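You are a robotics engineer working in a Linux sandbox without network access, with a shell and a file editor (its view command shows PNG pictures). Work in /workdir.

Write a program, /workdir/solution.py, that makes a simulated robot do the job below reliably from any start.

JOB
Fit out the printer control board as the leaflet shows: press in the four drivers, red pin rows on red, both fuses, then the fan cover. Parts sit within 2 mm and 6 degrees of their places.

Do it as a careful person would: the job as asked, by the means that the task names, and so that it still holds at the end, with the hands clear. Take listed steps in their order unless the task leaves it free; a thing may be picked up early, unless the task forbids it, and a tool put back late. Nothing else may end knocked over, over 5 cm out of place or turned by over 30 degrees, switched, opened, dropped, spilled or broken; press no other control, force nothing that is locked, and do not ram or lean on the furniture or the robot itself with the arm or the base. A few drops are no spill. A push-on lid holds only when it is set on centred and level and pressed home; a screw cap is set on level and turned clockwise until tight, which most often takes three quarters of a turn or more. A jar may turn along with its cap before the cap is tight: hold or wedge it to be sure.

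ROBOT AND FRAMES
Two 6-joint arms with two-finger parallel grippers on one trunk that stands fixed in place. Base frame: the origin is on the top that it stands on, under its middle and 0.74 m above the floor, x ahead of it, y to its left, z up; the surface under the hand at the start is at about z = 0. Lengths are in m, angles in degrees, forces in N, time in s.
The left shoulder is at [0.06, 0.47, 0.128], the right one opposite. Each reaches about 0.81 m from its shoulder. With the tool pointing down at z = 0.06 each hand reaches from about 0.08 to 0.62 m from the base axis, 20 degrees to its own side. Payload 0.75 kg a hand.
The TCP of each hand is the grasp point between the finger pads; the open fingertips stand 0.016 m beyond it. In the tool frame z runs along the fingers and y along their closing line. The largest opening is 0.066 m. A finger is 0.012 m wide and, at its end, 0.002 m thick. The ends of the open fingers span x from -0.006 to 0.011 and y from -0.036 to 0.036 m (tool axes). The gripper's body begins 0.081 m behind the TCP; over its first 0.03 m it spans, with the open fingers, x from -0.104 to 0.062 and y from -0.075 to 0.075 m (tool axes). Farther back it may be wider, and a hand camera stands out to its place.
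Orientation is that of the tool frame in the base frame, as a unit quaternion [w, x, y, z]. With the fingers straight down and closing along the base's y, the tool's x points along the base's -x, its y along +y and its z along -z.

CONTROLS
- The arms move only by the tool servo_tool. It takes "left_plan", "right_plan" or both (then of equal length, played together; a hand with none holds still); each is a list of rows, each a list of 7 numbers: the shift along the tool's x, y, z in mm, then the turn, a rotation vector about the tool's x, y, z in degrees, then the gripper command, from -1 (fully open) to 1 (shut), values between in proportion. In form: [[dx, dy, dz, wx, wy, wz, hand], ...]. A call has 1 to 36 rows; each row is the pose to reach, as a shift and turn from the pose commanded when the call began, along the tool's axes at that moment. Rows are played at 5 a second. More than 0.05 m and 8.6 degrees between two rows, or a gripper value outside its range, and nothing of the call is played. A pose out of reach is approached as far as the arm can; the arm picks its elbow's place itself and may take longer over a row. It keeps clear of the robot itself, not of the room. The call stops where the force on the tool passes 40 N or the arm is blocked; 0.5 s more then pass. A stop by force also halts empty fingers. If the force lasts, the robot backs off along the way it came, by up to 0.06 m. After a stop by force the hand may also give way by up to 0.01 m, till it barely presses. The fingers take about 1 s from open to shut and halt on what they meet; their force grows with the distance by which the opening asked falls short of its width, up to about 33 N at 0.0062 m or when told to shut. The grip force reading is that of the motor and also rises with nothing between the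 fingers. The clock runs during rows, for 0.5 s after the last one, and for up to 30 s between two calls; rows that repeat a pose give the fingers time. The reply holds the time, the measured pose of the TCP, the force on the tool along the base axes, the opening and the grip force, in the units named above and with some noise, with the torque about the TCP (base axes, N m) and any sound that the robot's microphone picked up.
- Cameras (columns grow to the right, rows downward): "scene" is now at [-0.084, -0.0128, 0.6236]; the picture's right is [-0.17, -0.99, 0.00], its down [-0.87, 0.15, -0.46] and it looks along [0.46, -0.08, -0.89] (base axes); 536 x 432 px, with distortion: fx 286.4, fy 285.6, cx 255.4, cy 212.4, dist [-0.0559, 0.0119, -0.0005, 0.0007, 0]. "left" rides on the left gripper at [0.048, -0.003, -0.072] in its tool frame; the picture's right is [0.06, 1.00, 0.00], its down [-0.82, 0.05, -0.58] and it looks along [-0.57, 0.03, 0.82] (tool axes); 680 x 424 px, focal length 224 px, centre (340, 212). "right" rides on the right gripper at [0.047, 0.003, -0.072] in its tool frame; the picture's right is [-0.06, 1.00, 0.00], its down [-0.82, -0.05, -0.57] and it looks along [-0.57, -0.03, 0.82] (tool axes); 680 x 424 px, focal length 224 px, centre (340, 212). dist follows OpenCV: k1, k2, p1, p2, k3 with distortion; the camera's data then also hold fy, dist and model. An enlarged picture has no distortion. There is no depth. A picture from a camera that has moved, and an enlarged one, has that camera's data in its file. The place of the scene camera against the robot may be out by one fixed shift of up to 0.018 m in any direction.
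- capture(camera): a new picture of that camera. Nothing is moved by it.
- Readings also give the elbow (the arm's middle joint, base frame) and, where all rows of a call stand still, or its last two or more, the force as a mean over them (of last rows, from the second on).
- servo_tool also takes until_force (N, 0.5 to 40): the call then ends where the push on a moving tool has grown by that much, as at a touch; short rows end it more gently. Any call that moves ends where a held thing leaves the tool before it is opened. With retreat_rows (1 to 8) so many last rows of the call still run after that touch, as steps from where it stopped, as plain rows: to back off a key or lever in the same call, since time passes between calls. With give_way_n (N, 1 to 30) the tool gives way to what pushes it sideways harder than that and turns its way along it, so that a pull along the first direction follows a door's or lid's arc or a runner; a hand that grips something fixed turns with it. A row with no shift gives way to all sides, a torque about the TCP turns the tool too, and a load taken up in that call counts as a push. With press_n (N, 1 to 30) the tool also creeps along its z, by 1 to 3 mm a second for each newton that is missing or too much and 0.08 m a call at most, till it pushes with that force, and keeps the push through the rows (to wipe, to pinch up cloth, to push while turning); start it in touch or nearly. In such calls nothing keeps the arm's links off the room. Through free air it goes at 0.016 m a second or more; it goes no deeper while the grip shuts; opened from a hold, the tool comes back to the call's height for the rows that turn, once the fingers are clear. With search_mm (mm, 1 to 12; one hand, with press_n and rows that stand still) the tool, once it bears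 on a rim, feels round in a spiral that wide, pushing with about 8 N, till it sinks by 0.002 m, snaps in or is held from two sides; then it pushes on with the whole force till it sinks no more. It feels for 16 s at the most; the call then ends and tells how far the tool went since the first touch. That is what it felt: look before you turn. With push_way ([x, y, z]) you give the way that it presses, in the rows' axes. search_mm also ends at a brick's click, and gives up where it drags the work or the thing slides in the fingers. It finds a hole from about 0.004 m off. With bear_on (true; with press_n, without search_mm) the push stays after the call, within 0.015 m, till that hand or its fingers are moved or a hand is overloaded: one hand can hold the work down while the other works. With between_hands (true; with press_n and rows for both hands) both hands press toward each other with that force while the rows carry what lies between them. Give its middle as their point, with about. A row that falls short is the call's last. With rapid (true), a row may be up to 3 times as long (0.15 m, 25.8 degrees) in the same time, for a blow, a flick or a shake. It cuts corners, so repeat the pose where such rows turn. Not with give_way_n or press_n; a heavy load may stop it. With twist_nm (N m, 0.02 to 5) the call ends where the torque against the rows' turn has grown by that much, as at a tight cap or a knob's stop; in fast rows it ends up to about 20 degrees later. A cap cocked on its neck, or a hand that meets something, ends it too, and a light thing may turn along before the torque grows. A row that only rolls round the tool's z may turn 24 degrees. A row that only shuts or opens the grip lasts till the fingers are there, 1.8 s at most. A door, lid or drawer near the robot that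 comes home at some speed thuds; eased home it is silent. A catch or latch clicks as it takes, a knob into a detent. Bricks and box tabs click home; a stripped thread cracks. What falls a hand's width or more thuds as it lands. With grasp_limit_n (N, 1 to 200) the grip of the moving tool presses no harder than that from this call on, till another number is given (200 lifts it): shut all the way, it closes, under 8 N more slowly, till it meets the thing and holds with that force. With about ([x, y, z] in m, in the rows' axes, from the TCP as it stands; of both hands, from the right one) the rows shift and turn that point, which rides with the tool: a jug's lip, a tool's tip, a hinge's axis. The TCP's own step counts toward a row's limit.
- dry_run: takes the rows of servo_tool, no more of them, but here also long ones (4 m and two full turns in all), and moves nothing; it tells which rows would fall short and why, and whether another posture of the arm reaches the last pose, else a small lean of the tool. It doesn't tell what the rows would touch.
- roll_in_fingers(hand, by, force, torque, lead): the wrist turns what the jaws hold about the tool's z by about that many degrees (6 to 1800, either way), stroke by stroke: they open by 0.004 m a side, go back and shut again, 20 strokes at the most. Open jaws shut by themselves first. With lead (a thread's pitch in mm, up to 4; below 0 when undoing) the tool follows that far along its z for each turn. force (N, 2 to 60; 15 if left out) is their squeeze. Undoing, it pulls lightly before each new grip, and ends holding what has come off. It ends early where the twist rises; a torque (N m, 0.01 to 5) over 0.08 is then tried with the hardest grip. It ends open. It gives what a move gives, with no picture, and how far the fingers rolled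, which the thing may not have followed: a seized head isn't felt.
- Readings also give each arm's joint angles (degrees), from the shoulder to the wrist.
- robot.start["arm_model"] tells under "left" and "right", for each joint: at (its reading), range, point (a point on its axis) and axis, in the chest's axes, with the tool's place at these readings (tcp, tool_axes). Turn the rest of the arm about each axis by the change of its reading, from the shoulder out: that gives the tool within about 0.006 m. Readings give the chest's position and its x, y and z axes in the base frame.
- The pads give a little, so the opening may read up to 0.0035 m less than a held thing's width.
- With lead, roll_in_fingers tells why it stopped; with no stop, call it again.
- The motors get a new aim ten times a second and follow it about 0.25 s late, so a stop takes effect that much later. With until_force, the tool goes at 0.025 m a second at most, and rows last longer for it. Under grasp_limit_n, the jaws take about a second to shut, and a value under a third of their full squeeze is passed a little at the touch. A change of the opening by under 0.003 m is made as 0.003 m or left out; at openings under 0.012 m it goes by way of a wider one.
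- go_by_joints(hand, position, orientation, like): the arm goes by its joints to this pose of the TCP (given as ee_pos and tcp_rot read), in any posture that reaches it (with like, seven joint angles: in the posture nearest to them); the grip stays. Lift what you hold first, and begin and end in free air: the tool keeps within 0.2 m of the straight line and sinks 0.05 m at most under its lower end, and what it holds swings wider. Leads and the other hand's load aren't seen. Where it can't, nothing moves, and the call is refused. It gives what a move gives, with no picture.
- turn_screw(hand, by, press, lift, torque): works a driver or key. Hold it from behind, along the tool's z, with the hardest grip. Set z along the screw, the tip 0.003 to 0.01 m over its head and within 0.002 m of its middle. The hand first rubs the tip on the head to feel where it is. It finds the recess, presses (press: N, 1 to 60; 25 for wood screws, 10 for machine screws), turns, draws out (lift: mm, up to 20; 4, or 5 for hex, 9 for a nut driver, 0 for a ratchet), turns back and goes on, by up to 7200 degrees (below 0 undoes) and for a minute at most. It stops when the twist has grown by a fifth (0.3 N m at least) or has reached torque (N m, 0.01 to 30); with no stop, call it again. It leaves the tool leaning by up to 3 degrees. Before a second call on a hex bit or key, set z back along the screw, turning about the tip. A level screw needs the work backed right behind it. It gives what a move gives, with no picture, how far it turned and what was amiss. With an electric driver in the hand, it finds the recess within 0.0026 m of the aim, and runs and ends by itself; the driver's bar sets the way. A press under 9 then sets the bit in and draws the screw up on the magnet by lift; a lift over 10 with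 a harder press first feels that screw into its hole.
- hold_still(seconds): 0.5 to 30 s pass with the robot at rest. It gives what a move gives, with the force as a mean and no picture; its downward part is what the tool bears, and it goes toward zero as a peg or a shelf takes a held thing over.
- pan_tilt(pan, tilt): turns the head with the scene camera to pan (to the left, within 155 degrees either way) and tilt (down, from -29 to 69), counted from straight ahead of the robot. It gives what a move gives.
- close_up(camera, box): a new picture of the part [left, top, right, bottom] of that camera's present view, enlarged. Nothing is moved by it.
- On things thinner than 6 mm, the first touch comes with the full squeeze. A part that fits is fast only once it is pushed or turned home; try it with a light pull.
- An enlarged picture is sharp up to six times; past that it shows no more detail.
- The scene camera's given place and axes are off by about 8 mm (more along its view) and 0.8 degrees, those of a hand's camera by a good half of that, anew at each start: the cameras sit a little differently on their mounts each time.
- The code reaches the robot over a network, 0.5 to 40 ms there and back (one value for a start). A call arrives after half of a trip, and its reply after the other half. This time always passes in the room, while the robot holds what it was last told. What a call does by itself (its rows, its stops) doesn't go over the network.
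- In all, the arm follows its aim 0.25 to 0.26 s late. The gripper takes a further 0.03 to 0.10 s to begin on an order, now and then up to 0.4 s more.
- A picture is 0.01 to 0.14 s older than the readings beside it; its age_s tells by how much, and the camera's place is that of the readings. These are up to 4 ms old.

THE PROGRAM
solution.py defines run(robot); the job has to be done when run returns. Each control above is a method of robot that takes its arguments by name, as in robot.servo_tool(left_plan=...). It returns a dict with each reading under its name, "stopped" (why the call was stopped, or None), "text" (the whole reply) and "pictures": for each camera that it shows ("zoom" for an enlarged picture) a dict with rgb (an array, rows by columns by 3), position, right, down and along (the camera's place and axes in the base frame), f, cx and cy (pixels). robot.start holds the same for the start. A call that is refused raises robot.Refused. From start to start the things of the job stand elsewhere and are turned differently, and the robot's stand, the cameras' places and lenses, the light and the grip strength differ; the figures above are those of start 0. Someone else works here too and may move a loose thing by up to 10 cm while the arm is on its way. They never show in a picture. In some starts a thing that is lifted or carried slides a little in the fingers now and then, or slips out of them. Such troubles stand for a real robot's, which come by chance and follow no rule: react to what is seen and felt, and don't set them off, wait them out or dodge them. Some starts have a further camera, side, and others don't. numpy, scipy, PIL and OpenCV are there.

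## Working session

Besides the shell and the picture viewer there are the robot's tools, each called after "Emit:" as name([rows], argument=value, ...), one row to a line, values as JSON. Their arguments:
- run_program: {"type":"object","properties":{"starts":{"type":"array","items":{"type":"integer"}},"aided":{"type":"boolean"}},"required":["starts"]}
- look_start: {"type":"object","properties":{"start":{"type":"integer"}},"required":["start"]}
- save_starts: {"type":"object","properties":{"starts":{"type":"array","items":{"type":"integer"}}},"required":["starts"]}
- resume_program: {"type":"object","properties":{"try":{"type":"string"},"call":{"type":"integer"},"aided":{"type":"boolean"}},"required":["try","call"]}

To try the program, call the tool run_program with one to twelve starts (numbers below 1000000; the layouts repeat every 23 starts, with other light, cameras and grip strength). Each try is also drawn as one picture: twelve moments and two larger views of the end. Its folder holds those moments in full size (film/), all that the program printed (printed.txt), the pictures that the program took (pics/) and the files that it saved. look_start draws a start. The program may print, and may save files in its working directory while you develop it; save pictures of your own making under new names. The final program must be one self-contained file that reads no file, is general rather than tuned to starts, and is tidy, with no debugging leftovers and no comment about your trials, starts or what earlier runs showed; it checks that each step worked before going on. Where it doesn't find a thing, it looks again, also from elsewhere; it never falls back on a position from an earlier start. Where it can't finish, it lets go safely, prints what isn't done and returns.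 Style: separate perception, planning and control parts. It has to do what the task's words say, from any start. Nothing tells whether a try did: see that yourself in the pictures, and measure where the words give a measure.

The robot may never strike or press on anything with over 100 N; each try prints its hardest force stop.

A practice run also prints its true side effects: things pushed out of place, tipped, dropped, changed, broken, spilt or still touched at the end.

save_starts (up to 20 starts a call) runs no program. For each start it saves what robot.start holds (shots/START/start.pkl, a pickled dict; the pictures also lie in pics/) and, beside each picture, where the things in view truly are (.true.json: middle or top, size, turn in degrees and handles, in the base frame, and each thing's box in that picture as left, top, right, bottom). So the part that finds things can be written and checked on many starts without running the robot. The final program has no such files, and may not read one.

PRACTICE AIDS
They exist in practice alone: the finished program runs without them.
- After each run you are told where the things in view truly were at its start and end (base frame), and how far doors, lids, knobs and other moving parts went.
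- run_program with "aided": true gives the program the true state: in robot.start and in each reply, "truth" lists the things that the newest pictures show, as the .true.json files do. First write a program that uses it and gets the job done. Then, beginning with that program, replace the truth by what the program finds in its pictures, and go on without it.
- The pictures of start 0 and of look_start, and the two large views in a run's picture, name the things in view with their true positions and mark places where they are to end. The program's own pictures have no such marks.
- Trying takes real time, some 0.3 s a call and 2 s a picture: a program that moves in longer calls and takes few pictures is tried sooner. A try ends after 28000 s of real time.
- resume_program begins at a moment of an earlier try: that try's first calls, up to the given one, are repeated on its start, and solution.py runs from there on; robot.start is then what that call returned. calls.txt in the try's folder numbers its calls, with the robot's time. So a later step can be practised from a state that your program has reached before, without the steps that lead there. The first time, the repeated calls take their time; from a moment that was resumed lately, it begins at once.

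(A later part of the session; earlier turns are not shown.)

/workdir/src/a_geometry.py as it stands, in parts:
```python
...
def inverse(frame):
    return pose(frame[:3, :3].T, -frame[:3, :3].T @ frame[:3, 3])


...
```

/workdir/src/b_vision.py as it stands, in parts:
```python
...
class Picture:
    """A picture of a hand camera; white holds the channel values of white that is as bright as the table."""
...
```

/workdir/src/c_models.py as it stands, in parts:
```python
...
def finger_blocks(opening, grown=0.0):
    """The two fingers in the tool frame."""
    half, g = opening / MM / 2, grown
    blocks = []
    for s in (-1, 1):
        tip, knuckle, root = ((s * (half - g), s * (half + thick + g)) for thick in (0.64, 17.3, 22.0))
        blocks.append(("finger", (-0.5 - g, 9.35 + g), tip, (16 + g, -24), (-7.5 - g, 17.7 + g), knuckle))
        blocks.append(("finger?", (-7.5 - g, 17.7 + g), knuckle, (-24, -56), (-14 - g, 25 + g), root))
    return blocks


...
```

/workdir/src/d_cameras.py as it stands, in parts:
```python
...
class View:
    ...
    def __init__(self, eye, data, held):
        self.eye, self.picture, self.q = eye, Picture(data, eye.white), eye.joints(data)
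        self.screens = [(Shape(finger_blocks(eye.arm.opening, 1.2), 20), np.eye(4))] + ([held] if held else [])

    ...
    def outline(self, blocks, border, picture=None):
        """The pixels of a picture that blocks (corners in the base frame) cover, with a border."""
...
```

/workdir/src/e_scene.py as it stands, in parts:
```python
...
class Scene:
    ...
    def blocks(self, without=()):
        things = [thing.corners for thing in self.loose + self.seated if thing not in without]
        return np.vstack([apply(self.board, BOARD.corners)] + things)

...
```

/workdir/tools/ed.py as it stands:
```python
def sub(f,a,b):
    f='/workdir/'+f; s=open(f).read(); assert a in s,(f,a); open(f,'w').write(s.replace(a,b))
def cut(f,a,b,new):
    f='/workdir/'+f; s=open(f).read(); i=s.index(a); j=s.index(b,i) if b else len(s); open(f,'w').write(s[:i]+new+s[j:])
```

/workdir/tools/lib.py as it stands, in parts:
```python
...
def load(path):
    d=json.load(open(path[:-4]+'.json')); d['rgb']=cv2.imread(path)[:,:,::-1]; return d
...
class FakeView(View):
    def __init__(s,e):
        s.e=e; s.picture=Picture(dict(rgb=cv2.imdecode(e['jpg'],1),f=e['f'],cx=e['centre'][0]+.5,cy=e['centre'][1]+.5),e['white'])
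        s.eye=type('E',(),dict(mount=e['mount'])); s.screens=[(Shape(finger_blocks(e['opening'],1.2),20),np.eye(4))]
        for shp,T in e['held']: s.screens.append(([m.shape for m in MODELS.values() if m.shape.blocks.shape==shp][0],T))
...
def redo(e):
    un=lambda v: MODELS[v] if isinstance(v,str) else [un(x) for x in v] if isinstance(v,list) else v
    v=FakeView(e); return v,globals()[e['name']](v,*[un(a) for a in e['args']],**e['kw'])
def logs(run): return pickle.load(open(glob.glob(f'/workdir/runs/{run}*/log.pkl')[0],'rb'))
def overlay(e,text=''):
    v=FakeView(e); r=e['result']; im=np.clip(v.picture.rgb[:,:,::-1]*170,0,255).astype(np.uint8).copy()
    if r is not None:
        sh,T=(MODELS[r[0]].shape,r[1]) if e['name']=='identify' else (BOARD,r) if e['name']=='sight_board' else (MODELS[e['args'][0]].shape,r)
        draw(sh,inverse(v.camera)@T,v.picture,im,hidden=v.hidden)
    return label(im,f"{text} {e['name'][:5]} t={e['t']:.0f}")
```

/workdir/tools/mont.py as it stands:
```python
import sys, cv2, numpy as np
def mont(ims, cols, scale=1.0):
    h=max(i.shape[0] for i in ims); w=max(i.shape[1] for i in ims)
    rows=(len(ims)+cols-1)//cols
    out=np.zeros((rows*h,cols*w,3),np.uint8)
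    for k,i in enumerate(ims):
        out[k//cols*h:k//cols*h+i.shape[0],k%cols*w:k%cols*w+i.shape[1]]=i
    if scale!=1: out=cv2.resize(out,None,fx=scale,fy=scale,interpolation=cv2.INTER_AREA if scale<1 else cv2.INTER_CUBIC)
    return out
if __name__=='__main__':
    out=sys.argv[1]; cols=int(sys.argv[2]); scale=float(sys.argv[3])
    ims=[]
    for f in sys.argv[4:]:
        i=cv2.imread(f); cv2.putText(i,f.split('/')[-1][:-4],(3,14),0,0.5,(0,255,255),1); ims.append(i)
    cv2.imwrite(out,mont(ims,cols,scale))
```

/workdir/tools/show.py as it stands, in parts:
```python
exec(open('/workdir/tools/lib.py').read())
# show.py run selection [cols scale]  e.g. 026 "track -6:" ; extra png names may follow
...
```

View /workdir/v/a.png

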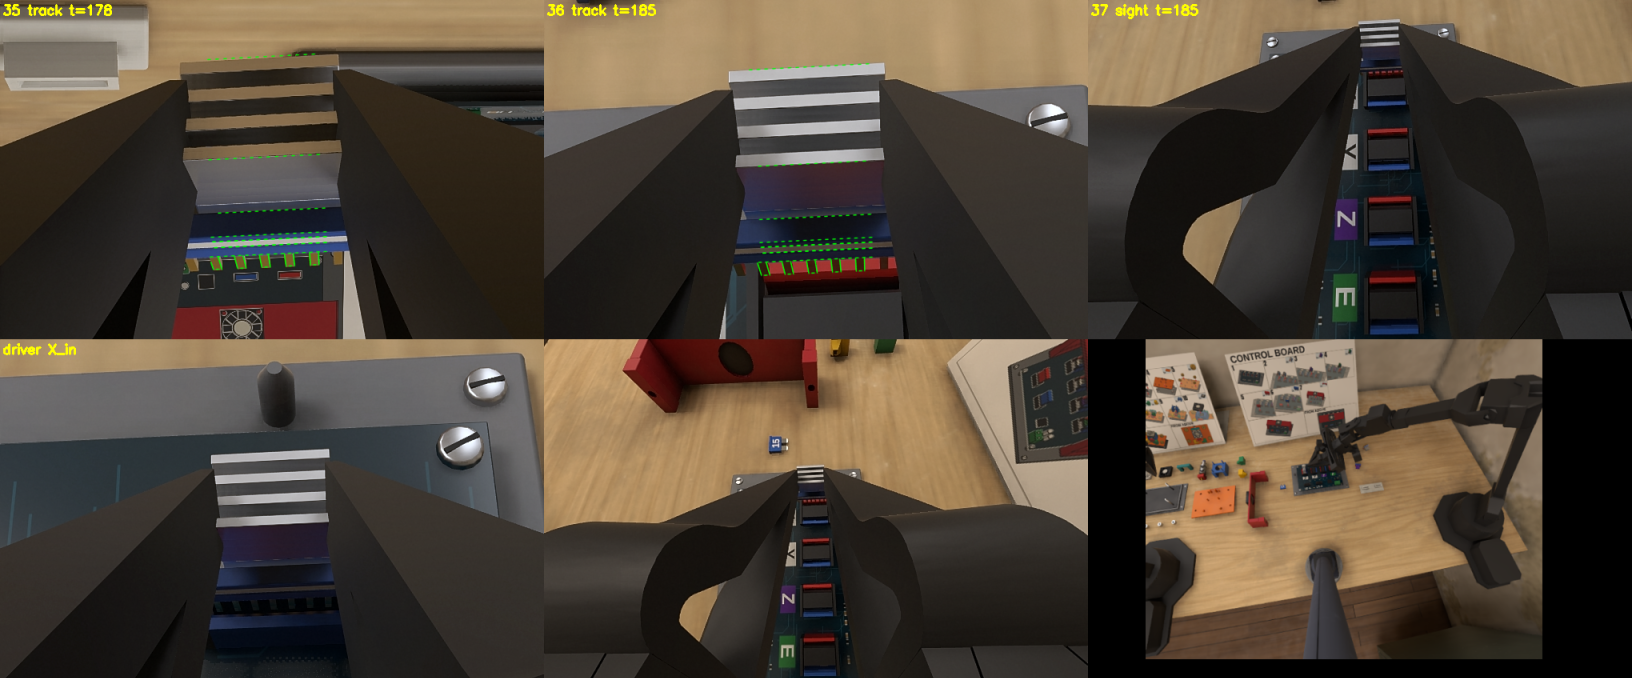

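```bash
cd /workdir && python3 - <<'E'
exec(open('/workdir/tools/ed.py').read())
sub('src/c_models.py','''(-14 - g, 25 + g), root))
''','''(-14 - g, 25 + g), root))
        blocks.append(("finger?", (-10, 23), (s * (half + 4), s * (half + 60)), (-36, -66), (10, 43), None))
''')
sub('src/d_cameras.py','eye.arm.opening, 1.2)','eye.arm.opening, 0.5)')
sub('tools/lib.py',"e['opening'],1.2)","e['opening'],0.5)")
E
cat > /tmp/m.py <<'E'
exec(open('/workdir/tools/lib.py').read())
L=logs('027'); fs=sorted(glob.glob('runs/027_start0/pics/*right.png')); ims=[]
for f,e in ((fs[-2],L[-1]),(fs[-4],L[-4])):
    v=FakeView(e); v.picture=Picture(load(f),e['white']); m=v.outline(v.fingers,0)
    im=np.clip(v.picture.rgb[:,:,::-1]**0.7*200,0,255).astype(np.uint8).copy(); im[cv2.morphologyEx(m.astype(np.uint8),cv2.MORPH_GRADIENT,np.ones((2,2)))>0]=(0,255,0); ims.append(im)
for i in (-3,-2):
    e=L[i]; v,e['result']=redo(e); ims.append(overlay(e)); print((inverse(v.tool)@e['result'])[:3,3]*1000)
cv2.imwrite('v/a.png',mont(ims,2,0.9))
E
python3 /tmp/m.py
```

```text
[-5.62 -0.11 23.05]
[-6.94 -0.19 26.41]
```

View /workdir/v/a.png

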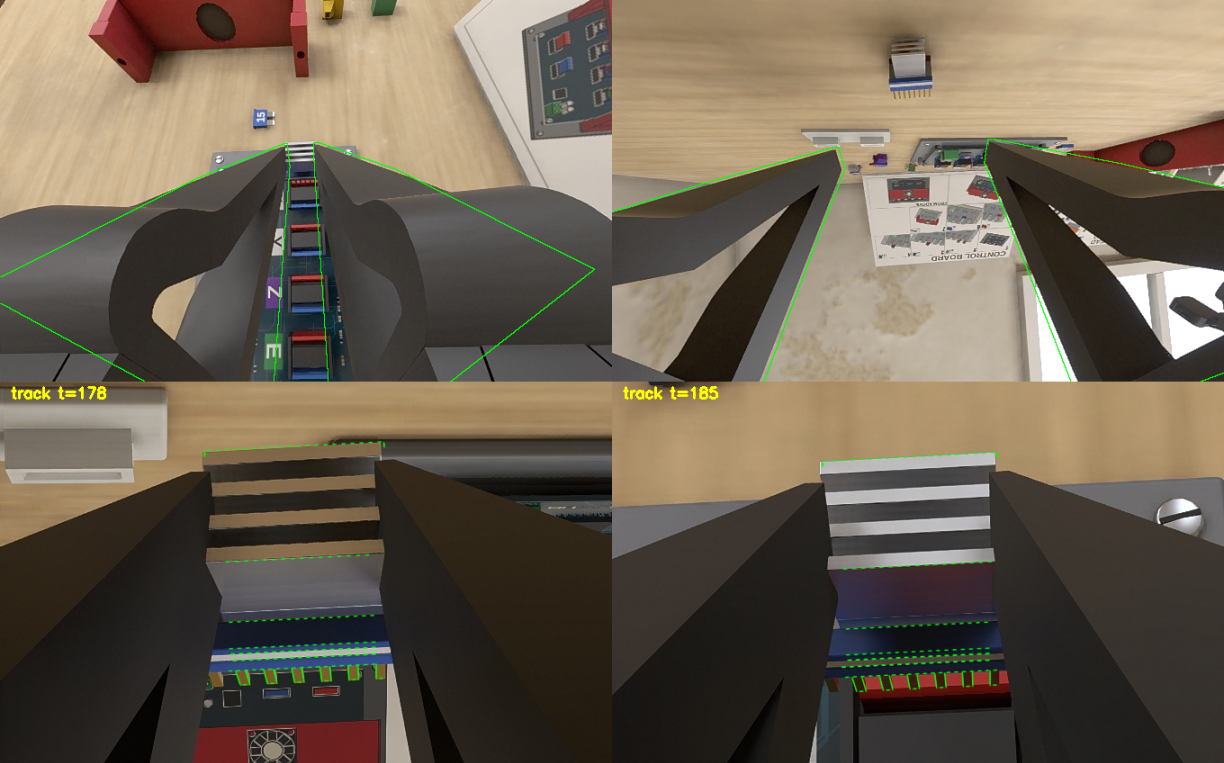

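```bash
cd /workdir; ls; ls src exp tools runs; wc -l src/*.py exp/*.py; cat build.sh; cat src/a_geometry.py
```

```text
__pycache__
build.sh
data
dev
exp
pics
runs
shots
solution.py
src
start0
tools
v
exp:
body.py
calib.py
common.py
e1.py
e2.py
e3.py
e4.py
joints.py
joints2.py
joints3.py
noise.py
settle.py
views.py
views2.py

runs:
003_start1
004_start0
005_start0
006_start1
007_start2
008_start2
009_start0
010_start0
011_start0
011_start5
012_start0
013_start0
014_start0
015_start0
016_start0
017_start0
018_start0
019_start0
019_start10
020_start10
021_start0
022_start0
023_start7
024_start7
025_start1
025_start12
025_start7
026_start0
027_start0

src:
a_geometry.py
b_vision.py
c_models.py
d_cameras.py
e_scene.py
f_planning.py
h_control.py
i_job.py

tools:
ba.py
ed.py
lib.py
mont.py
show.py
  158 src/a_geometry.py
  277 src/b_vision.py
  132 src/c_models.py
  190 src/d_cameras.py
  209 src/e_scene.py
  208 src/f_planning.py
  216 src/h_control.py
  173 src/i_job.py
   12 exp/body.py
   24 exp/calib.py
   50 exp/common.py
    2 exp/e1.py
   16 exp/e2.py
    8 exp/e3.py
   24 exp/e4.py
   14 exp/joints.py
   23 exp/joints2.py
   25 exp/joints3.py
   21 exp/noise.py
   21 exp/settle.py
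   27 exp/views.py
   24 exp/views2.py
 1854 total
#!/bin/bash
cd /workdir
if [ $# -eq 0 ]; then cat src/[a-y]_*.py > solution.py; else cat src/[a-y]_*.py exp/common.py "$@" > solution.py; fi
python3 -m py_compile solution.py && wc -l solution.py
import itertools
import math
from dataclasses import dataclass, field

import cv2
import numpy as np
from scipy import ndimage
from scipy.optimize import least_squares
from scipy.spatial.transform import Rotation

MM = 1e-3
X, Y, Z = np.eye(3)


class Interrupted(Exception):
    """A step did not go as planned; the job looks again and plans anew."""


# ======================================================================================
# Geometry: poses are 4x4 matrices, lengths are in metres, angles in radians
# ======================================================================================

def unit(v):
    v = np.asarray(v, float)
    return v / (np.linalg.norm(v, axis=-1, keepdims=True) + 1e-12)


def rot(vector):
    """The rotation matrix of a rotation vector."""
    return cv2.Rodrigues(np.asarray(vector, float).reshape(3, 1))[0]


def turn(axis, degrees):
    return rot(unit(axis) * math.radians(degrees))


def rotvec(matrix):
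    return Rotation.from_matrix(matrix[:3, :3]).as_rotvec()


def pose(rotation=None, position=(0, 0, 0)):
    out = np.eye(4)
    if rotation is not None:
        out[:3, :3] = rotation
    out[:3, 3] = position
    return out


def shifted(frame, shift):
    return pose(frame[:3, :3], frame[:3, 3] + shift)


def inverse(frame):
    return pose(frame[:3, :3].T, -frame[:3, :3].T @ frame[:3, 3])


def apply(frame, points):
    return np.asarray(points) @ frame[:3, :3].T + frame[:3, 3]


def blend(a, b, share):
    """The pose that lies a share of the straight way from a to b."""
    return pose(a[:3, :3] @ rot(share * rotvec(inverse(a) @ b)), a[:3, 3] + share * (b[:3, 3] - a[:3, 3]))


def gap(a, b):
    """Distance (m) and angle (degrees) between two poses."""
    return float(np.linalg.norm(a[:3, 3] - b[:3, 3])), math.degrees(np.linalg.norm(rotvec(inverse(a) @ b)))


def angle_between(a, b):
    return math.degrees(math.acos(np.clip(unit(a) @ unit(b), -1, 1)))


def align(a, b):
    """The least rotation that takes direction a to direction b."""
    return turn(np.cross(a, b), angle_between(a, b))


def axes_from(y, z):
    """Right-handed axes with this z, and y as near to the given one as may be."""
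    z = unit(z)
    x = unit(np.cross(y, z))
    return np.column_stack([x, np.cross(z, x), z])


def pointing_down(position, yaw=0.0, tilt=0.0):
    """A tool pose. At yaw 0 the hand camera is toward the robot; a positive tilt lowers the camera's side."""
    return pose(turn(Z, yaw) @ np.diag([-1.0, 1.0, -1.0]) @ turn(Y, -tilt), position)


class Kinematics:
    """One arm: waist, shoulder, elbow, forearm roll, wrist pitch and wrist roll."""

    USED = [0, 1, 3, 4, 5, 6]

    def __init__(self, model, chest):
        points = np.array(model["point"])[self.USED] + chest
        axes = np.array(model["axis"])[self.USED]
        tcp = np.array(model["tcp"]) + chest
        self.shoulder = points[1]
        self.upper, self.fore, self.tool = (np.linalg.norm(a - b) for a, b in (
            (points[2], points[1]), (points[4], points[2]), (tcp, points[4])))
        self.signs = np.sign([axes[0, 2], 1, 1, axes[3] @ (points[4] - points[2]), 1, axes[5] @ (tcp - points[4])])
        at = self.from_reading(model["at"])
        outward = np.array([math.cos(at[0]), math.sin(at[0]), 0])
        self.crank = math.atan2((points[2] - points[1]) @ outward, points[2, 2] - points[1, 2]) - at[1]
        self.limits = np.sort(np.radians(np.array(model["range"])[self.USED]) * self.signs[:, None], axis=1)

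    def from_reading(self, degrees):
        return np.radians(np.array(degrees)[self.USED]) * self.signs

    def to_reading(self, q):
        return np.insert(np.degrees(q * self.signs), 2, 0.0).tolist()

    def chain(self, q):
        """The tool's pose, with a point on each joint's axis and the axes."""
        waist = rot(Z * q[0])
        elbow = self.shoulder + self.upper * (waist @ rot(Y * (q[1] + self.crank)))[:, 2]
        fore = waist @ rot(Y * (q[1] + q[2]))
        wrist = elbow + self.fore * fore[:, 2]
        rolled = fore @ rot(Z * q[3])
        tool = rolled @ rot(Y * q[4]) @ rot(Z * q[5])
        points = np.array([self.shoulder, self.shoulder, elbow, wrist, wrist, wrist])
        axes = np.array([Z, waist[:, 1], waist[:, 1], fore[:, 2], rolled[:, 1], tool[:, 2]])
        return pose(tool, wrist + self.tool * tool[:, 2]), points, axes

    def forward(self, q):
        return self.chain(q)[0]

    def jacobian(self, q):
        tool, points, axes = self.chain(q)
        return np.vstack([np.cross(axes, tool[:3, 3] - points).T, axes.T])

    def refine(self, q, tool):
        """The joint angles near q that give a tool pose."""
        now = self.forward(q)
        miss = np.concatenate([tool[:3, 3] - now[:3, 3], rotvec(tool @ inverse(now))])
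        weights = np.array([12.0, 12.0, 12.0, 1.0, 1.0, 1.0])
        jacobian = self.jacobian(q) * weights[:, None]
        return q + np.linalg.solve(jacobian.T @ jacobian + np.eye(6), jacobian.T @ (weights * miss))

    def solve(self, tools):
        """Joint angles (elbow up, wrist bent) for one tool pose or many, and the room left to the nearest limit."""
        reach = tools[..., :3, 3] - self.tool * tools[..., :3, 2] - self.shoulder
        bend = np.arccos(np.clip((np.sum(reach ** 2, -1) - self.upper ** 2 - self.fore ** 2)
                                 / (2 * self.upper * self.fore), -1, 1))
        lean = np.arctan2(np.hypot(reach[..., 0], reach[..., 1]), reach[..., 2]) - np.arctan2(
            self.fore * np.sin(bend), self.upper + self.fore * np.cos(bend))
        heading = np.arctan2(reach[..., 1], reach[..., 0])
        c, s, down, up = np.cos(heading), np.sin(heading), np.sin(lean + bend), np.cos(lean + bend)
        fore = np.stack([c * up, s * up, -down, -s, c, 0 * c, c * down, s * down, up], -1)
        rest = fore.reshape(c.shape + (3, 3)) @ tools[..., :3, :3]
        pitch = np.arccos(np.clip(rest[..., 2, 2], -1, 1))
        q = np.stack([heading, lean - self.crank, bend + self.crank, np.arctan2(rest[..., 1, 2], rest[..., 0, 2]),
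                      pitch, np.arctan2(rest[..., 2, 1], -rest[..., 2, 0])], -1)
        room = np.minimum(q - self.limits[:, 0], self.limits[:, 1] - q).min(-1)
        return q, np.minimum(room, np.minimum(bend - 0.3, pitch - 0.15))
```

```bash
cd /workdir; cat src/b_vision.py src/c_models.py
```

```text
# ======================================================================================
# Perception: colours, block models and their fit to pictures
# ======================================================================================

TABLE_TINT = np.array([1.0, 0.83, 0.60], np.float32)    # the wood under white light

# name: hue, its tolerance (degrees), ranges of saturation and of brightness (the table's is 1)
MATERIALS = {
    "table": (33, 14, (0.27, 0.62), (0.13, 3.0)),
    "red": (0, 14, (0.42, 1.1), (0.13, 3.0)),
    "blue": (219, 17, (0.42, 1.1), (0.20, 3.0)),
    "green": (132, 28, (0.33, 1.1), (0.13, 3.0)),
    "purple": (275, 28, (0.28, 1.1), (0.14, 3.0)),
    "white": (0, 999, (-1.0, 0.21), (0.33, 3.0)),
    "metal": (0, 999, (-1.0, 0.23), (0.20, 3.0)),
    "gold": (45, 14, (0.60, 1.1), (0.15, 3.0)),
    "dark": (0, 999, (-1.0, 1.1), (-1.0, 0.40)),
    "finger": (0, 999, (-1.0, 1.1), (-1.0, 0.42)),
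}
MATERIAL_INDEX = {name: i for i, name in enumerate(MATERIALS)}


def soft_within(values, low, high, softness):
    return np.clip(np.minimum(values - low, high - values) / softness + 0.5, 0, 1)


class Picture:
    """A picture of a hand camera; white holds the channel values of white that is as bright as the table."""

    def __init__(self, data, white):
        self.rgb = data["rgb"].astype(np.float32) / white
        self.f = data["f"]
        self.centre = np.array([data["cx"], data["cy"]]) - 0.5
        self.size = np.array(self.rgb.shape[1::-1])
        self._maps = {}
        self._hsv = None

    def project(self, points):
        return points[..., :2] / np.maximum(points[..., 2:], 1e-4) * self.f + self.centre

    def rays(self, pixels):
        flat = (np.asarray(pixels, float) - self.centre) / self.f
        return np.concatenate([flat, np.ones_like(flat[..., :1])], axis=-1)

    def holds(self, pixels, margin=0):
        return np.all((pixels >= margin) & (pixels <= self.size - 1 - margin), axis=-1)

    def likeness(self, material):
        """For each pixel, from 0 to 1, how much it looks like the material."""
        if material not in self._maps:
            if self._hsv is None:
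                self._hsv = cv2.split(cv2.cvtColor(cv2.GaussianBlur(self.rgb, (0, 0), 0.7) + 0.015, cv2.COLOR_RGB2HSV))
            hue, saturation, value = self._hsv
            centre, tolerance, saturations, values = MATERIALS[material]
            self._maps[material] = (soft_within((hue - centre + 180) % 360 - 180, -tolerance, tolerance, 10)
                                    * soft_within(saturation, *saturations, 0.10)
                                    * soft_within(value, *values, 0.08)).astype(np.float32)
        return self._maps[material]


def sample(image, pixels):
    """The image's values at fractional pixels, given as rows x columns x 2."""
    pixels = pixels.astype(np.float32)
    return cv2.remap(image, pixels[..., 0], pixels[..., 1], cv2.INTER_LINEAR, borderMode=cv2.BORDER_REPLICATE)


class Shape:
    """A rigid thing made of blocks: (material, x range, y range, z range) in mm.

    Two more ranges give x and y at the second z, for a block that tapers. A material that ends
    in "?" takes up room, but its edges are not looked for.
    """

    FACES = [(0, 3, 1, 2), (4, 7, 6, 5), (0, 5, 4, 1), (2, 7, 3, 6), (0, 6, 2, 4), (1, 7, 5, 3)]
    EDGES = [(a, a | bit) for bit in (1, 2, 4) for a in range(8) if not a & bit]

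    def __init__(self, blocks, spacing):
        self.materials = [block[0].rstrip("?") for block in blocks]
        self.kinds = np.array([MATERIAL_INDEX[name] for name in self.materials] + [-1])
        self.blocks = np.array([self.block_corners(*block[1:]) for block in blocks]) * MM
        self.corners = self.blocks.reshape(-1, 3)
        self.middle = (self.corners.min(0) + self.corners.max(0)) / 2
        self.radius = np.linalg.norm(self.corners - self.middle, axis=1).max()
        quads = self.blocks[:, self.FACES] / MM
        normals = unit(np.cross(quads[:, :, 1] - quads[:, :, 0], quads[:, :, 3] - quads[:, :, 2]))
        normals *= np.sign(np.sum(normals * (quads.mean(2) - quads.mean((1, 2))[:, None]), -1, keepdims=True))
        self.normals = normals.transpose(1, 0, 2).astype(np.float32)
        self.offsets = np.sum(normals * quads.mean(2), -1).T * MM
        spots = [(index, a, b, (step + 0.5) / count)
                 for index, block in enumerate(blocks) if not block[0].endswith("?") for a, b in self.EDGES
                 for count in [int(np.linalg.norm(self.blocks[index, a] - self.blocks[index, b]) / spacing / MM + 0.4)]
                 for step in range(count)]
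        self.owners, self.starts, self.ends, self.shares = map(np.array, zip(*spots))
        spans = self.blocks[self.owners, self.ends] - self.blocks[self.owners, self.starts]
        self.edge_points = self.blocks[self.owners, self.starts] + self.shares[:, None] * spans
        self.directions = unit(spans)

    @staticmethod
    def block_corners(xs, ys, zs, far_xs=None, far_ys=None):
        levels = ((xs, ys), (far_xs or xs, far_ys or ys))
        return [(levels[k][0][i], levels[k][1][j], zs[k]) for i in (0, 1) for j in (0, 1) for k in (0, 1)]

    def cast(self, place, rays):
        """Depth, block (-1 for none) and face that camera rays meet, with the shape at a place."""
        origin = -place[:3, :3].T @ place[:3, 3]
        rates = (rays @ place[:3, :3]).astype(np.float32) @ self.normals.transpose(0, 2, 1) + np.float32(1e-9)
        depths = (self.offsets - self.normals @ origin).astype(np.float32)[:, None] / rates
        entries = np.where(rates < 0, depths, np.float32(-1))
        near = entries.max(0)
        near[(near > np.where(rates < 0, np.float32(9), depths).min(0)) | (near < 0)] = np.inf
        block = near.argmin(1)
        rows = np.arange(len(rays))
        depth = near[rows, block]
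        return depth, np.where(np.isfinite(depth), block, -1), entries[:, rows, block].argmax(0)

    def hides(self, place, points):
        """Which of these points (camera frame) the shape stands in front of."""
        return self.cast(place, points)[0] < 0.995


@dataclass
class Edges:
    """Points on the edges of a shape that a picture should show, with the materials on their two sides."""
    picture: Picture
    index: np.ndarray
    before: np.ndarray
    after: np.ndarray


def edge_lines(shape, place, picture, index):
    points = apply(place, shape.edge_points[index])
    pixels = picture.project(points)
    along = unit(picture.project(points + 0.1 * MM * shape.directions[index] @ place[:3, :3].T) - pixels)
    return points, pixels, np.column_stack([-along[:, 1], along[:, 0]])


def visible_edges(shape, place, picture, hidden=None):
    index = np.arange(len(shape.edge_points))
    points, pixels, normals = edge_lines(shape, place, picture, index)
    keep = picture.holds(pixels, 5) & (points[:, 2] > 0.01)
    if hidden is not None:
        keep[keep] = ~hidden(points[keep])
    index, points, pixels, normals = index[keep], points[keep], pixels[keep], normals[keep]
    side = normals * (0.06 * MM * picture.f / points[:, 2:])
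    depth_a, block_a, face_a = shape.cast(place, picture.rays(pixels - side))
    depth_b, block_b, face_b = shape.cast(place, picture.rays(pixels + side))
    before, after = shape.kinds[block_a], shape.kinds[block_b]
    in_front = np.abs(np.minimum(depth_a, depth_b) - points[:, 2]) < 0.5 * MM
    own = (block_a == shape.owners[index]) | (block_b == shape.owners[index])
    stepped = np.maximum(depth_a, depth_b) > points[:, 2] + 2 * MM
    keep = in_front & own & ((before != after) | (face_a != face_b) | stepped)
    return Edges(picture, index[keep], before[keep], after[keep])


def find_edges(shape, place, edges, reach, sharp):
    """Looks across each edge for the step between its two materials or, if sharp, for the steepest change.

    Returns for each edge point where the step lies, the normal and a weight from 0 to 1.
    """
    picture = edges.picture
    points, pixels, normals = edge_lines(shape, place, picture, edges.index)
    stride = np.maximum(reach * picture.f / points[:, 2] / 8, 0.5)
    steps = np.arange(-11, 12)
    track = pixels[:, None] + normals[:, None] * (stride[:, None] * steps)[..., None]
    sides = np.zeros((2,) + track.shape[:2], np.float32)
    for material in set(shape.materials):
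        kind = MATERIAL_INDEX[material]
        for values, kinds in zip(sides, (edges.before, edges.after)):
            if np.any(kinds == kind):
                values[kinds == kind] = sample(picture.likeness(material), track[kinds == kind])
    plain = [(kinds < 0) | (kinds == MATERIAL_INDEX["dark"]) for kinds in (edges.before, edges.after)]
    for this, other in ((0, 1), (1, 0)):
        rows = plain[this] & ~plain[other]
        sides[this][rows] = 1 - sides[other][rows]
    contrast = sides[0] - sides[1]
    response = np.clip(sum(contrast[:, 3 - k:20 - k] - contrast[:, 3 + k:20 + k] for k in (1, 2, 3)) / 5, 0, 1)
    if sharp:
        colours = np.sqrt(np.maximum(sample(picture.rgb, track), 0) + 0.02)
        change = np.linalg.norm(colours[:, 4:21] - colours[:, 2:19], axis=2)
        fitting = np.where((edges.before == edges.after)[:, None], 0.5 * sides[0][:, 3:20], 0.15 + response)
        response = change / (change.max(1, keepdims=True) + 0.06) * np.minimum(fitting, 1)
    best = (response * (1 - 0.5 * (steps[3:20] / 8) ** 2)).argmax(1).clip(1, 15)
    rows = np.arange(len(best))
    left, top, right = (response[rows, best + k] for k in (-1, 0, 1))
    fraction = np.clip((right - left) / (2 * np.maximum(2 * top - left - right, 1e-3)), -0.5, 0.5)
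    return pixels + normals * ((best - 8 + fraction) * stride)[:, None], normals, top


@dataclass
class Fit:
    """A shape's pose in the camera's frame, the share of its edges that were found there and their count."""
    place: np.ndarray
    quality: float = 0.0
    count: int = 0
    information: np.ndarray = None


def belief(millimetres, degrees, axes=np.eye(3)):
    """The information matrix of a pose that may be off by so much along and about each of three axes."""
    spreads = np.concatenate([np.multiply(millimetres, [MM] * 3), np.radians(np.multiply(degrees, [1] * 3))])
    both = np.kron(np.eye(2), axes)
    return both @ np.diag(spreads ** -2) @ both.T


def fit_shape(shape, place, pictures, reaches, hidden=None, prior=belief(20, 15)):
    """Moves a shape from a guessed place until its edges lie on those in pictures of one camera pose.

    reaches are the search distances (mm) of the rounds; prior is the belief in the guess.
    """
    guess, result = place, Fit(place)
    for reach in np.array(reaches) * MM:
        views = [visible_edges(shape, place, picture, hidden) for picture in pictures]
        views = [edges for edges in views if len(edges.index) >= 6]
        if not views:
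            return Fit(place)
        found = [find_edges(shape, place, edges, reach, reach <= 0.6 * MM) for edges in views]
        local = np.vstack([shape.edge_points[edges.index] for edges in views])
        targets = np.vstack([edges.picture.rays(f[0])[:, :2] for edges, f in zip(views, found)])
        normals, weights = np.vstack([f[1] for f in found]), np.concatenate([f[2] for f in found])
        pixel = np.concatenate([np.full(len(edges.index), 1 / edges.picture.f) for edges in views])
        for scale in (0.6, 0.35, 0.2, 0.2):
            points = apply(place, local)
            pivot = apply(place, shape.middle)
            flat = points[:, :2] / points[:, 2:]
            misses = np.sum((targets - flat) * normals, 1) * points[:, 2]
            spread = np.maximum(scale * reach, 0.6 * pixel * points[:, 2])
            gradient = np.column_stack([normals, -np.sum(flat * normals, 1)])
            jacobian = np.hstack([gradient, np.cross(points - pivot, gradient)])
            strength = weights / (1 + (misses / spread) ** 2) ** 2 / (3 * spread) ** 2
            information = jacobian.T @ (jacobian * strength[:, None])
            strayed = np.concatenate([pivot - apply(guess, shape.middle), rotvec(place[:3, :3] @ guess[:3, :3].T)])
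            step = np.linalg.solve(information + prior, jacobian.T @ (strength * misses) - prior @ strayed)
            rotation = rot(step[3:])
            place = pose(rotation, pivot + step[:3] - rotation @ pivot) @ place
        outline = np.concatenate([edges.before != edges.after for edges in views])
        agreed = np.minimum(weights * 2, 1) * (np.abs(misses) < 2 * spread)
        result = Fit(place, float(agreed[outline].mean()) if outline.any() else 0.0, int(agreed.sum()), information)
    return result


def scan(shape, places, picture, cell, leeway, unseen=False):
    """Slides the shape's coloured silhouette, at each of some places, over the picture by up to leeway (m).

    Returns (score, place) pairs, the best first. A score is the area (mm^2) that fits less that which does not;
    unseen pixels count for nothing.
    """
    depth = apply(places[0], shape.middle)[2]
    zoom = min(depth / (cell * picture.f), 1.0)
    pad = int((leeway + 2 * shape.radius) * picture.f * zoom / depth) + 2
    size = np.maximum(np.round(picture.size * zoom).astype(int), 1)
    zoom = size / picture.size
    gains = {}
    for material in set(shape.materials) - {"dark"}:
        gain = picture.likeness(material) - 0.35 - 0.25 * picture.likeness("table") + 0.2 * picture.likeness("dark")
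        gain = np.where(unseen, np.float32(0), gain)
        gains[MATERIAL_INDEX[material]] = np.pad(cv2.resize(gain, tuple(size), interpolation=cv2.INTER_AREA), pad)
    slack = int(leeway * picture.f * zoom[0] / depth) + 1
    results = []
    for place in places:
        corners = (picture.project(apply(place, shape.corners)) + 0.5) * zoom - 0.5
        low = np.maximum(np.floor(corners.min(0)).astype(int), slack - pad)
        high = np.minimum(np.ceil(corners.max(0)).astype(int) + 1, size + pad - slack)
        if np.any(high <= low):
            continue
        grid = np.stack(np.meshgrid(np.arange(low[0], high[0]), np.arange(low[1], high[1])), axis=-1)
        kinds = shape.kinds[shape.cast(place, picture.rays((grid.reshape(-1, 2) + 0.5) / zoom - 0.5))[1]]
        window = tuple(slice(low[i] + pad - slack, high[i] + pad + slack) for i in (1, 0))
        total = sum(cv2.matchTemplate(gain[window], (kinds == kind).reshape(grid.shape[:2]).astype(np.float32),
                                      cv2.TM_CCORR) for kind, gain in gains.items())
        row, column = np.unravel_index(total.argmax(), total.shape)
        middle = apply(place, shape.middle)
        moved = picture.rays(picture.project(middle) + (np.array([column, row]) - slack) / zoom) * middle[2]
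        area = (middle[2] / (picture.f * zoom[0] * MM)) ** 2
        results.append((float(total[row, column]) * area, shifted(place, moved - middle)))
    return sorted(results, key=lambda result: -result[0])



# ======================================================================================
# Perception: what the things look like (mm)
# ======================================================================================

def span(middle, half):
    return middle - half, middle + half


def finger_blocks(opening, grown=0.0):
    """The two fingers in the tool frame."""
    half, g = opening / MM / 2, grown
    blocks = []
    for s in (-1, 1):
        tip, knuckle, root = ((s * (half - g), s * (half + thick + g)) for thick in (0.64, 17.3, 22.0))
        blocks.append(("finger", (-0.5 - g, 9.35 + g), tip, (16 + g, -24), (-7.5 - g, 17.7 + g), knuckle))
        blocks.append(("finger?", (-7.5 - g, 17.7 + g), knuckle, (-24, -56), (-14 - g, 25 + g), root))
        blocks.append(("finger?", (-10, 23), (s * (half + 4), s * (half + 60)), (-36, -66), (10, 43), None))
    return blocks


def driver_blocks(colour):
    """Pin rows along x, the red one at +y; z = 0 is where the headers sit on the socket."""
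    length = span(0, 10.17)
    blocks = [(colour, length, span(0, 7.6), (2.5, 4.07)), (colour, span(0, 7.0), span(0, 4.8), (4.07, 16.0))]
    for stripe, s in (("red", 1), ("blue", -1)):
        blocks += [(stripe, length, (s * 5.2, s * 7.6), heights) for heights in ((0, 2.5), (4.07, 5.3))]
        blocks += [("gold", span((i - 3.5) * 2.54, 0.45), span(s * 6.35, 0.45), (-6.0, 0)) for i in range(8)]
    return blocks


def fuse_blocks(colour):
    """Blades side by side along y; z = 0 is where the body sits on the socket."""
    blocks = [(colour, span(0, 2.0), span(0, 9.0), (0, 10.25)), (colour, span(0, 2.55), span(0, 9.55), (10.25, 12.2))]
    for s in (1, -1):
        blocks.append(("metal", span(0, 0.45), (s * 1.95, s * 7.25), (-5.25, 0)))
        blocks.append(("metal", span(0, 0.45), (s * 1.95, s * 7.25), (-5.25, -6.5), span(0, 0.2), (s * 2.65, s * 6.55)))
    return blocks


def cover_blocks():
    """A bridge along y with the fan on top; z = 0 is the underside of its feet."""
    width = span(0, 24.0)
    blocks = [("red", width, span(0, 88.0), (44, 48)), ("dark", span(0, 20), span(0, 20), (48, 58))]
    for y in (-83, 83):
        blocks += [("red", width, span(y, 5.0), (16, 44)), ("red", width, span(y, 6.5), (0, 16))]
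    return blocks


DRIVER_SOCKETS = [(18.0, y, 19.1) for y in (48, 16, -16, -48)]
FUSE_SOCKETS = [(-34.0, y, 19.0) for y in (45, 5)]
COVER_SEAT = (18.0, 0.0, 3.5)


def board_blocks():
    """The origin is on the table under the middle of the base plate; the fuse sockets are toward -x."""
    pcb = 10.6
    blocks = [("metal", span(0, 61.7), span(0, 93.7), (0, 3.5)), ("dark", span(0, 51.8), span(0, 74.75), (9.0, pcb)),
              ("green", (-49.9, -40.1), (-64.0, -46.1), (pcb, 21.3)), ("dark?", span(-28, 4), (-64, -47), (pcb, 22))]
    for (x, y, top), label in zip(DRIVER_SOCKETS, ("white", "white", "purple", "green")):
        blocks += [(label, (-9.6, 1.6), span(y, 9.1), (pcb, pcb + 0.02)),
                   ("white", (42.15, 48.05), span(y, 6.2), (pcb, 17.3)),
                   ("dark?", span(x, 12.4), span(y, 7.24), (pcb, top - 1.3))]
        for stripe, s in (("red", 1), ("blue", -1)):
            rail = (y + s * 7.25, y + s * 9.9)
            blocks += [(stripe, span(x, 10.1), rail, (top - 1.2, top), span(x, 10.1), (y + s * 8.0, y + s * 9.9)),
                       (stripe + "?", span(x, 10.1), rail, (pcb, top - 1.2)),
                       ("dark?", (x + s * 10.1, x + s * 12.4), span(y, 9.9), (pcb, top))]
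    blocks += [("dark", span(x, 4.1), span(y, 10.85), (pcb, top)) for x, y, top in FUSE_SOCKETS]
    return blocks + [("metal?", span(COVER_SEAT[0], 3), span(y, 3), (3.5, 15.8)) for y in (-83, 83)]


BOARD = Shape(board_blocks(), 3.0)


@dataclass(frozen=True)
class Grip:
    """Two opposite faces to pinch (mm): normal axis (0 or 1), distance, extent, and how low the fingers may go."""
    axis: int
    width: float
    across: tuple
    heights: tuple
    lowest: float = -99.0


@dataclass(eq=False)
class Model:
    """A sort of part. rests are the ways it lies on a table, the first `steady` of them fit to set it down in."""
    name: str
    colour: str
    shape: Shape
    rests: list
    steady: int
    grips: list
    symmetric: bool     # the same when turned half round
    lead_in: float      # how far above its seat it first meets the board

    @property
    def large(self):
        return self.shape.radius > 40 * MM

    def resting(self, rest, yaw, spot):
        """Its pose when it lies with its middle over a spot of a level surface."""
        rotation = turn(Z, yaw) @ rest
        return pose(rotation, [*(spot - rotation @ self.shape.middle)[:2],
                               spot[2] - (self.shape.corners @ rotation[2]).min()])


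def driver(colour):
    rests = [np.eye(3), turn(X, -105), turn(X, 105), turn(Y, 105), turn(Y, -105), turn(X, 180)]
    grips = [Grip(0, 14.0, span(0, 4.8), (5.0, 16.0), 5.8), Grip(1, 9.6, span(0, 7.0), (6.0, 16.0), 6.8)]
    return Model(colour + " driver", colour, Shape(driver_blocks(colour), 0.7), rests, 3, grips, False, 6 * MM)


def fuse(colour):
    rests = [turn(Y, 87), turn(Y, -87), turn(X, 87), turn(X, 180)]
    grips = [Grip(1, 18.0, span(0, 2.0), (0.0, 10.0)), Grip(0, 4.0, span(0, 8.0), (0.0, 10.0))]
    return Model(colour + " fuse", colour, Shape(fuse_blocks(colour), 0.7), rests, 2, grips, True, 6.5 * MM)


WHITE_DRIVER, PURPLE_DRIVER, GREEN_DRIVER = driver("white"), driver("purple"), driver("green")
RED_FUSE, BLUE_FUSE = fuse("red"), fuse("blue")
COVER = Model("fan cover", "red", Shape(cover_blocks(), 2.5), [np.eye(3), turn(Y, 90), turn(Y, -90), turn(Y, 180)], 3,
              [Grip(1, 40.0, span(0, 14.0), (48.0, 58.0), 49.0), Grip(0, 48.0, span(0, 8.0), (44.0, 48.0))],
              True, 12.5 * MM)

# The leaflet's steps: what goes where on the board
STEPS = [(label, model, pose(None, np.array(seat) * MM)) for label, model, seat in zip(
    ("driver X", "driver Y", "driver Z", "driver E", "10 A fuse", "15 A fuse", "fan cover"),
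    (WHITE_DRIVER, WHITE_DRIVER, PURPLE_DRIVER, GREEN_DRIVER, RED_FUSE, BLUE_FUSE, COVER),
    DRIVER_SOCKETS + FUSE_SOCKETS + [COVER_SEAT])]
```

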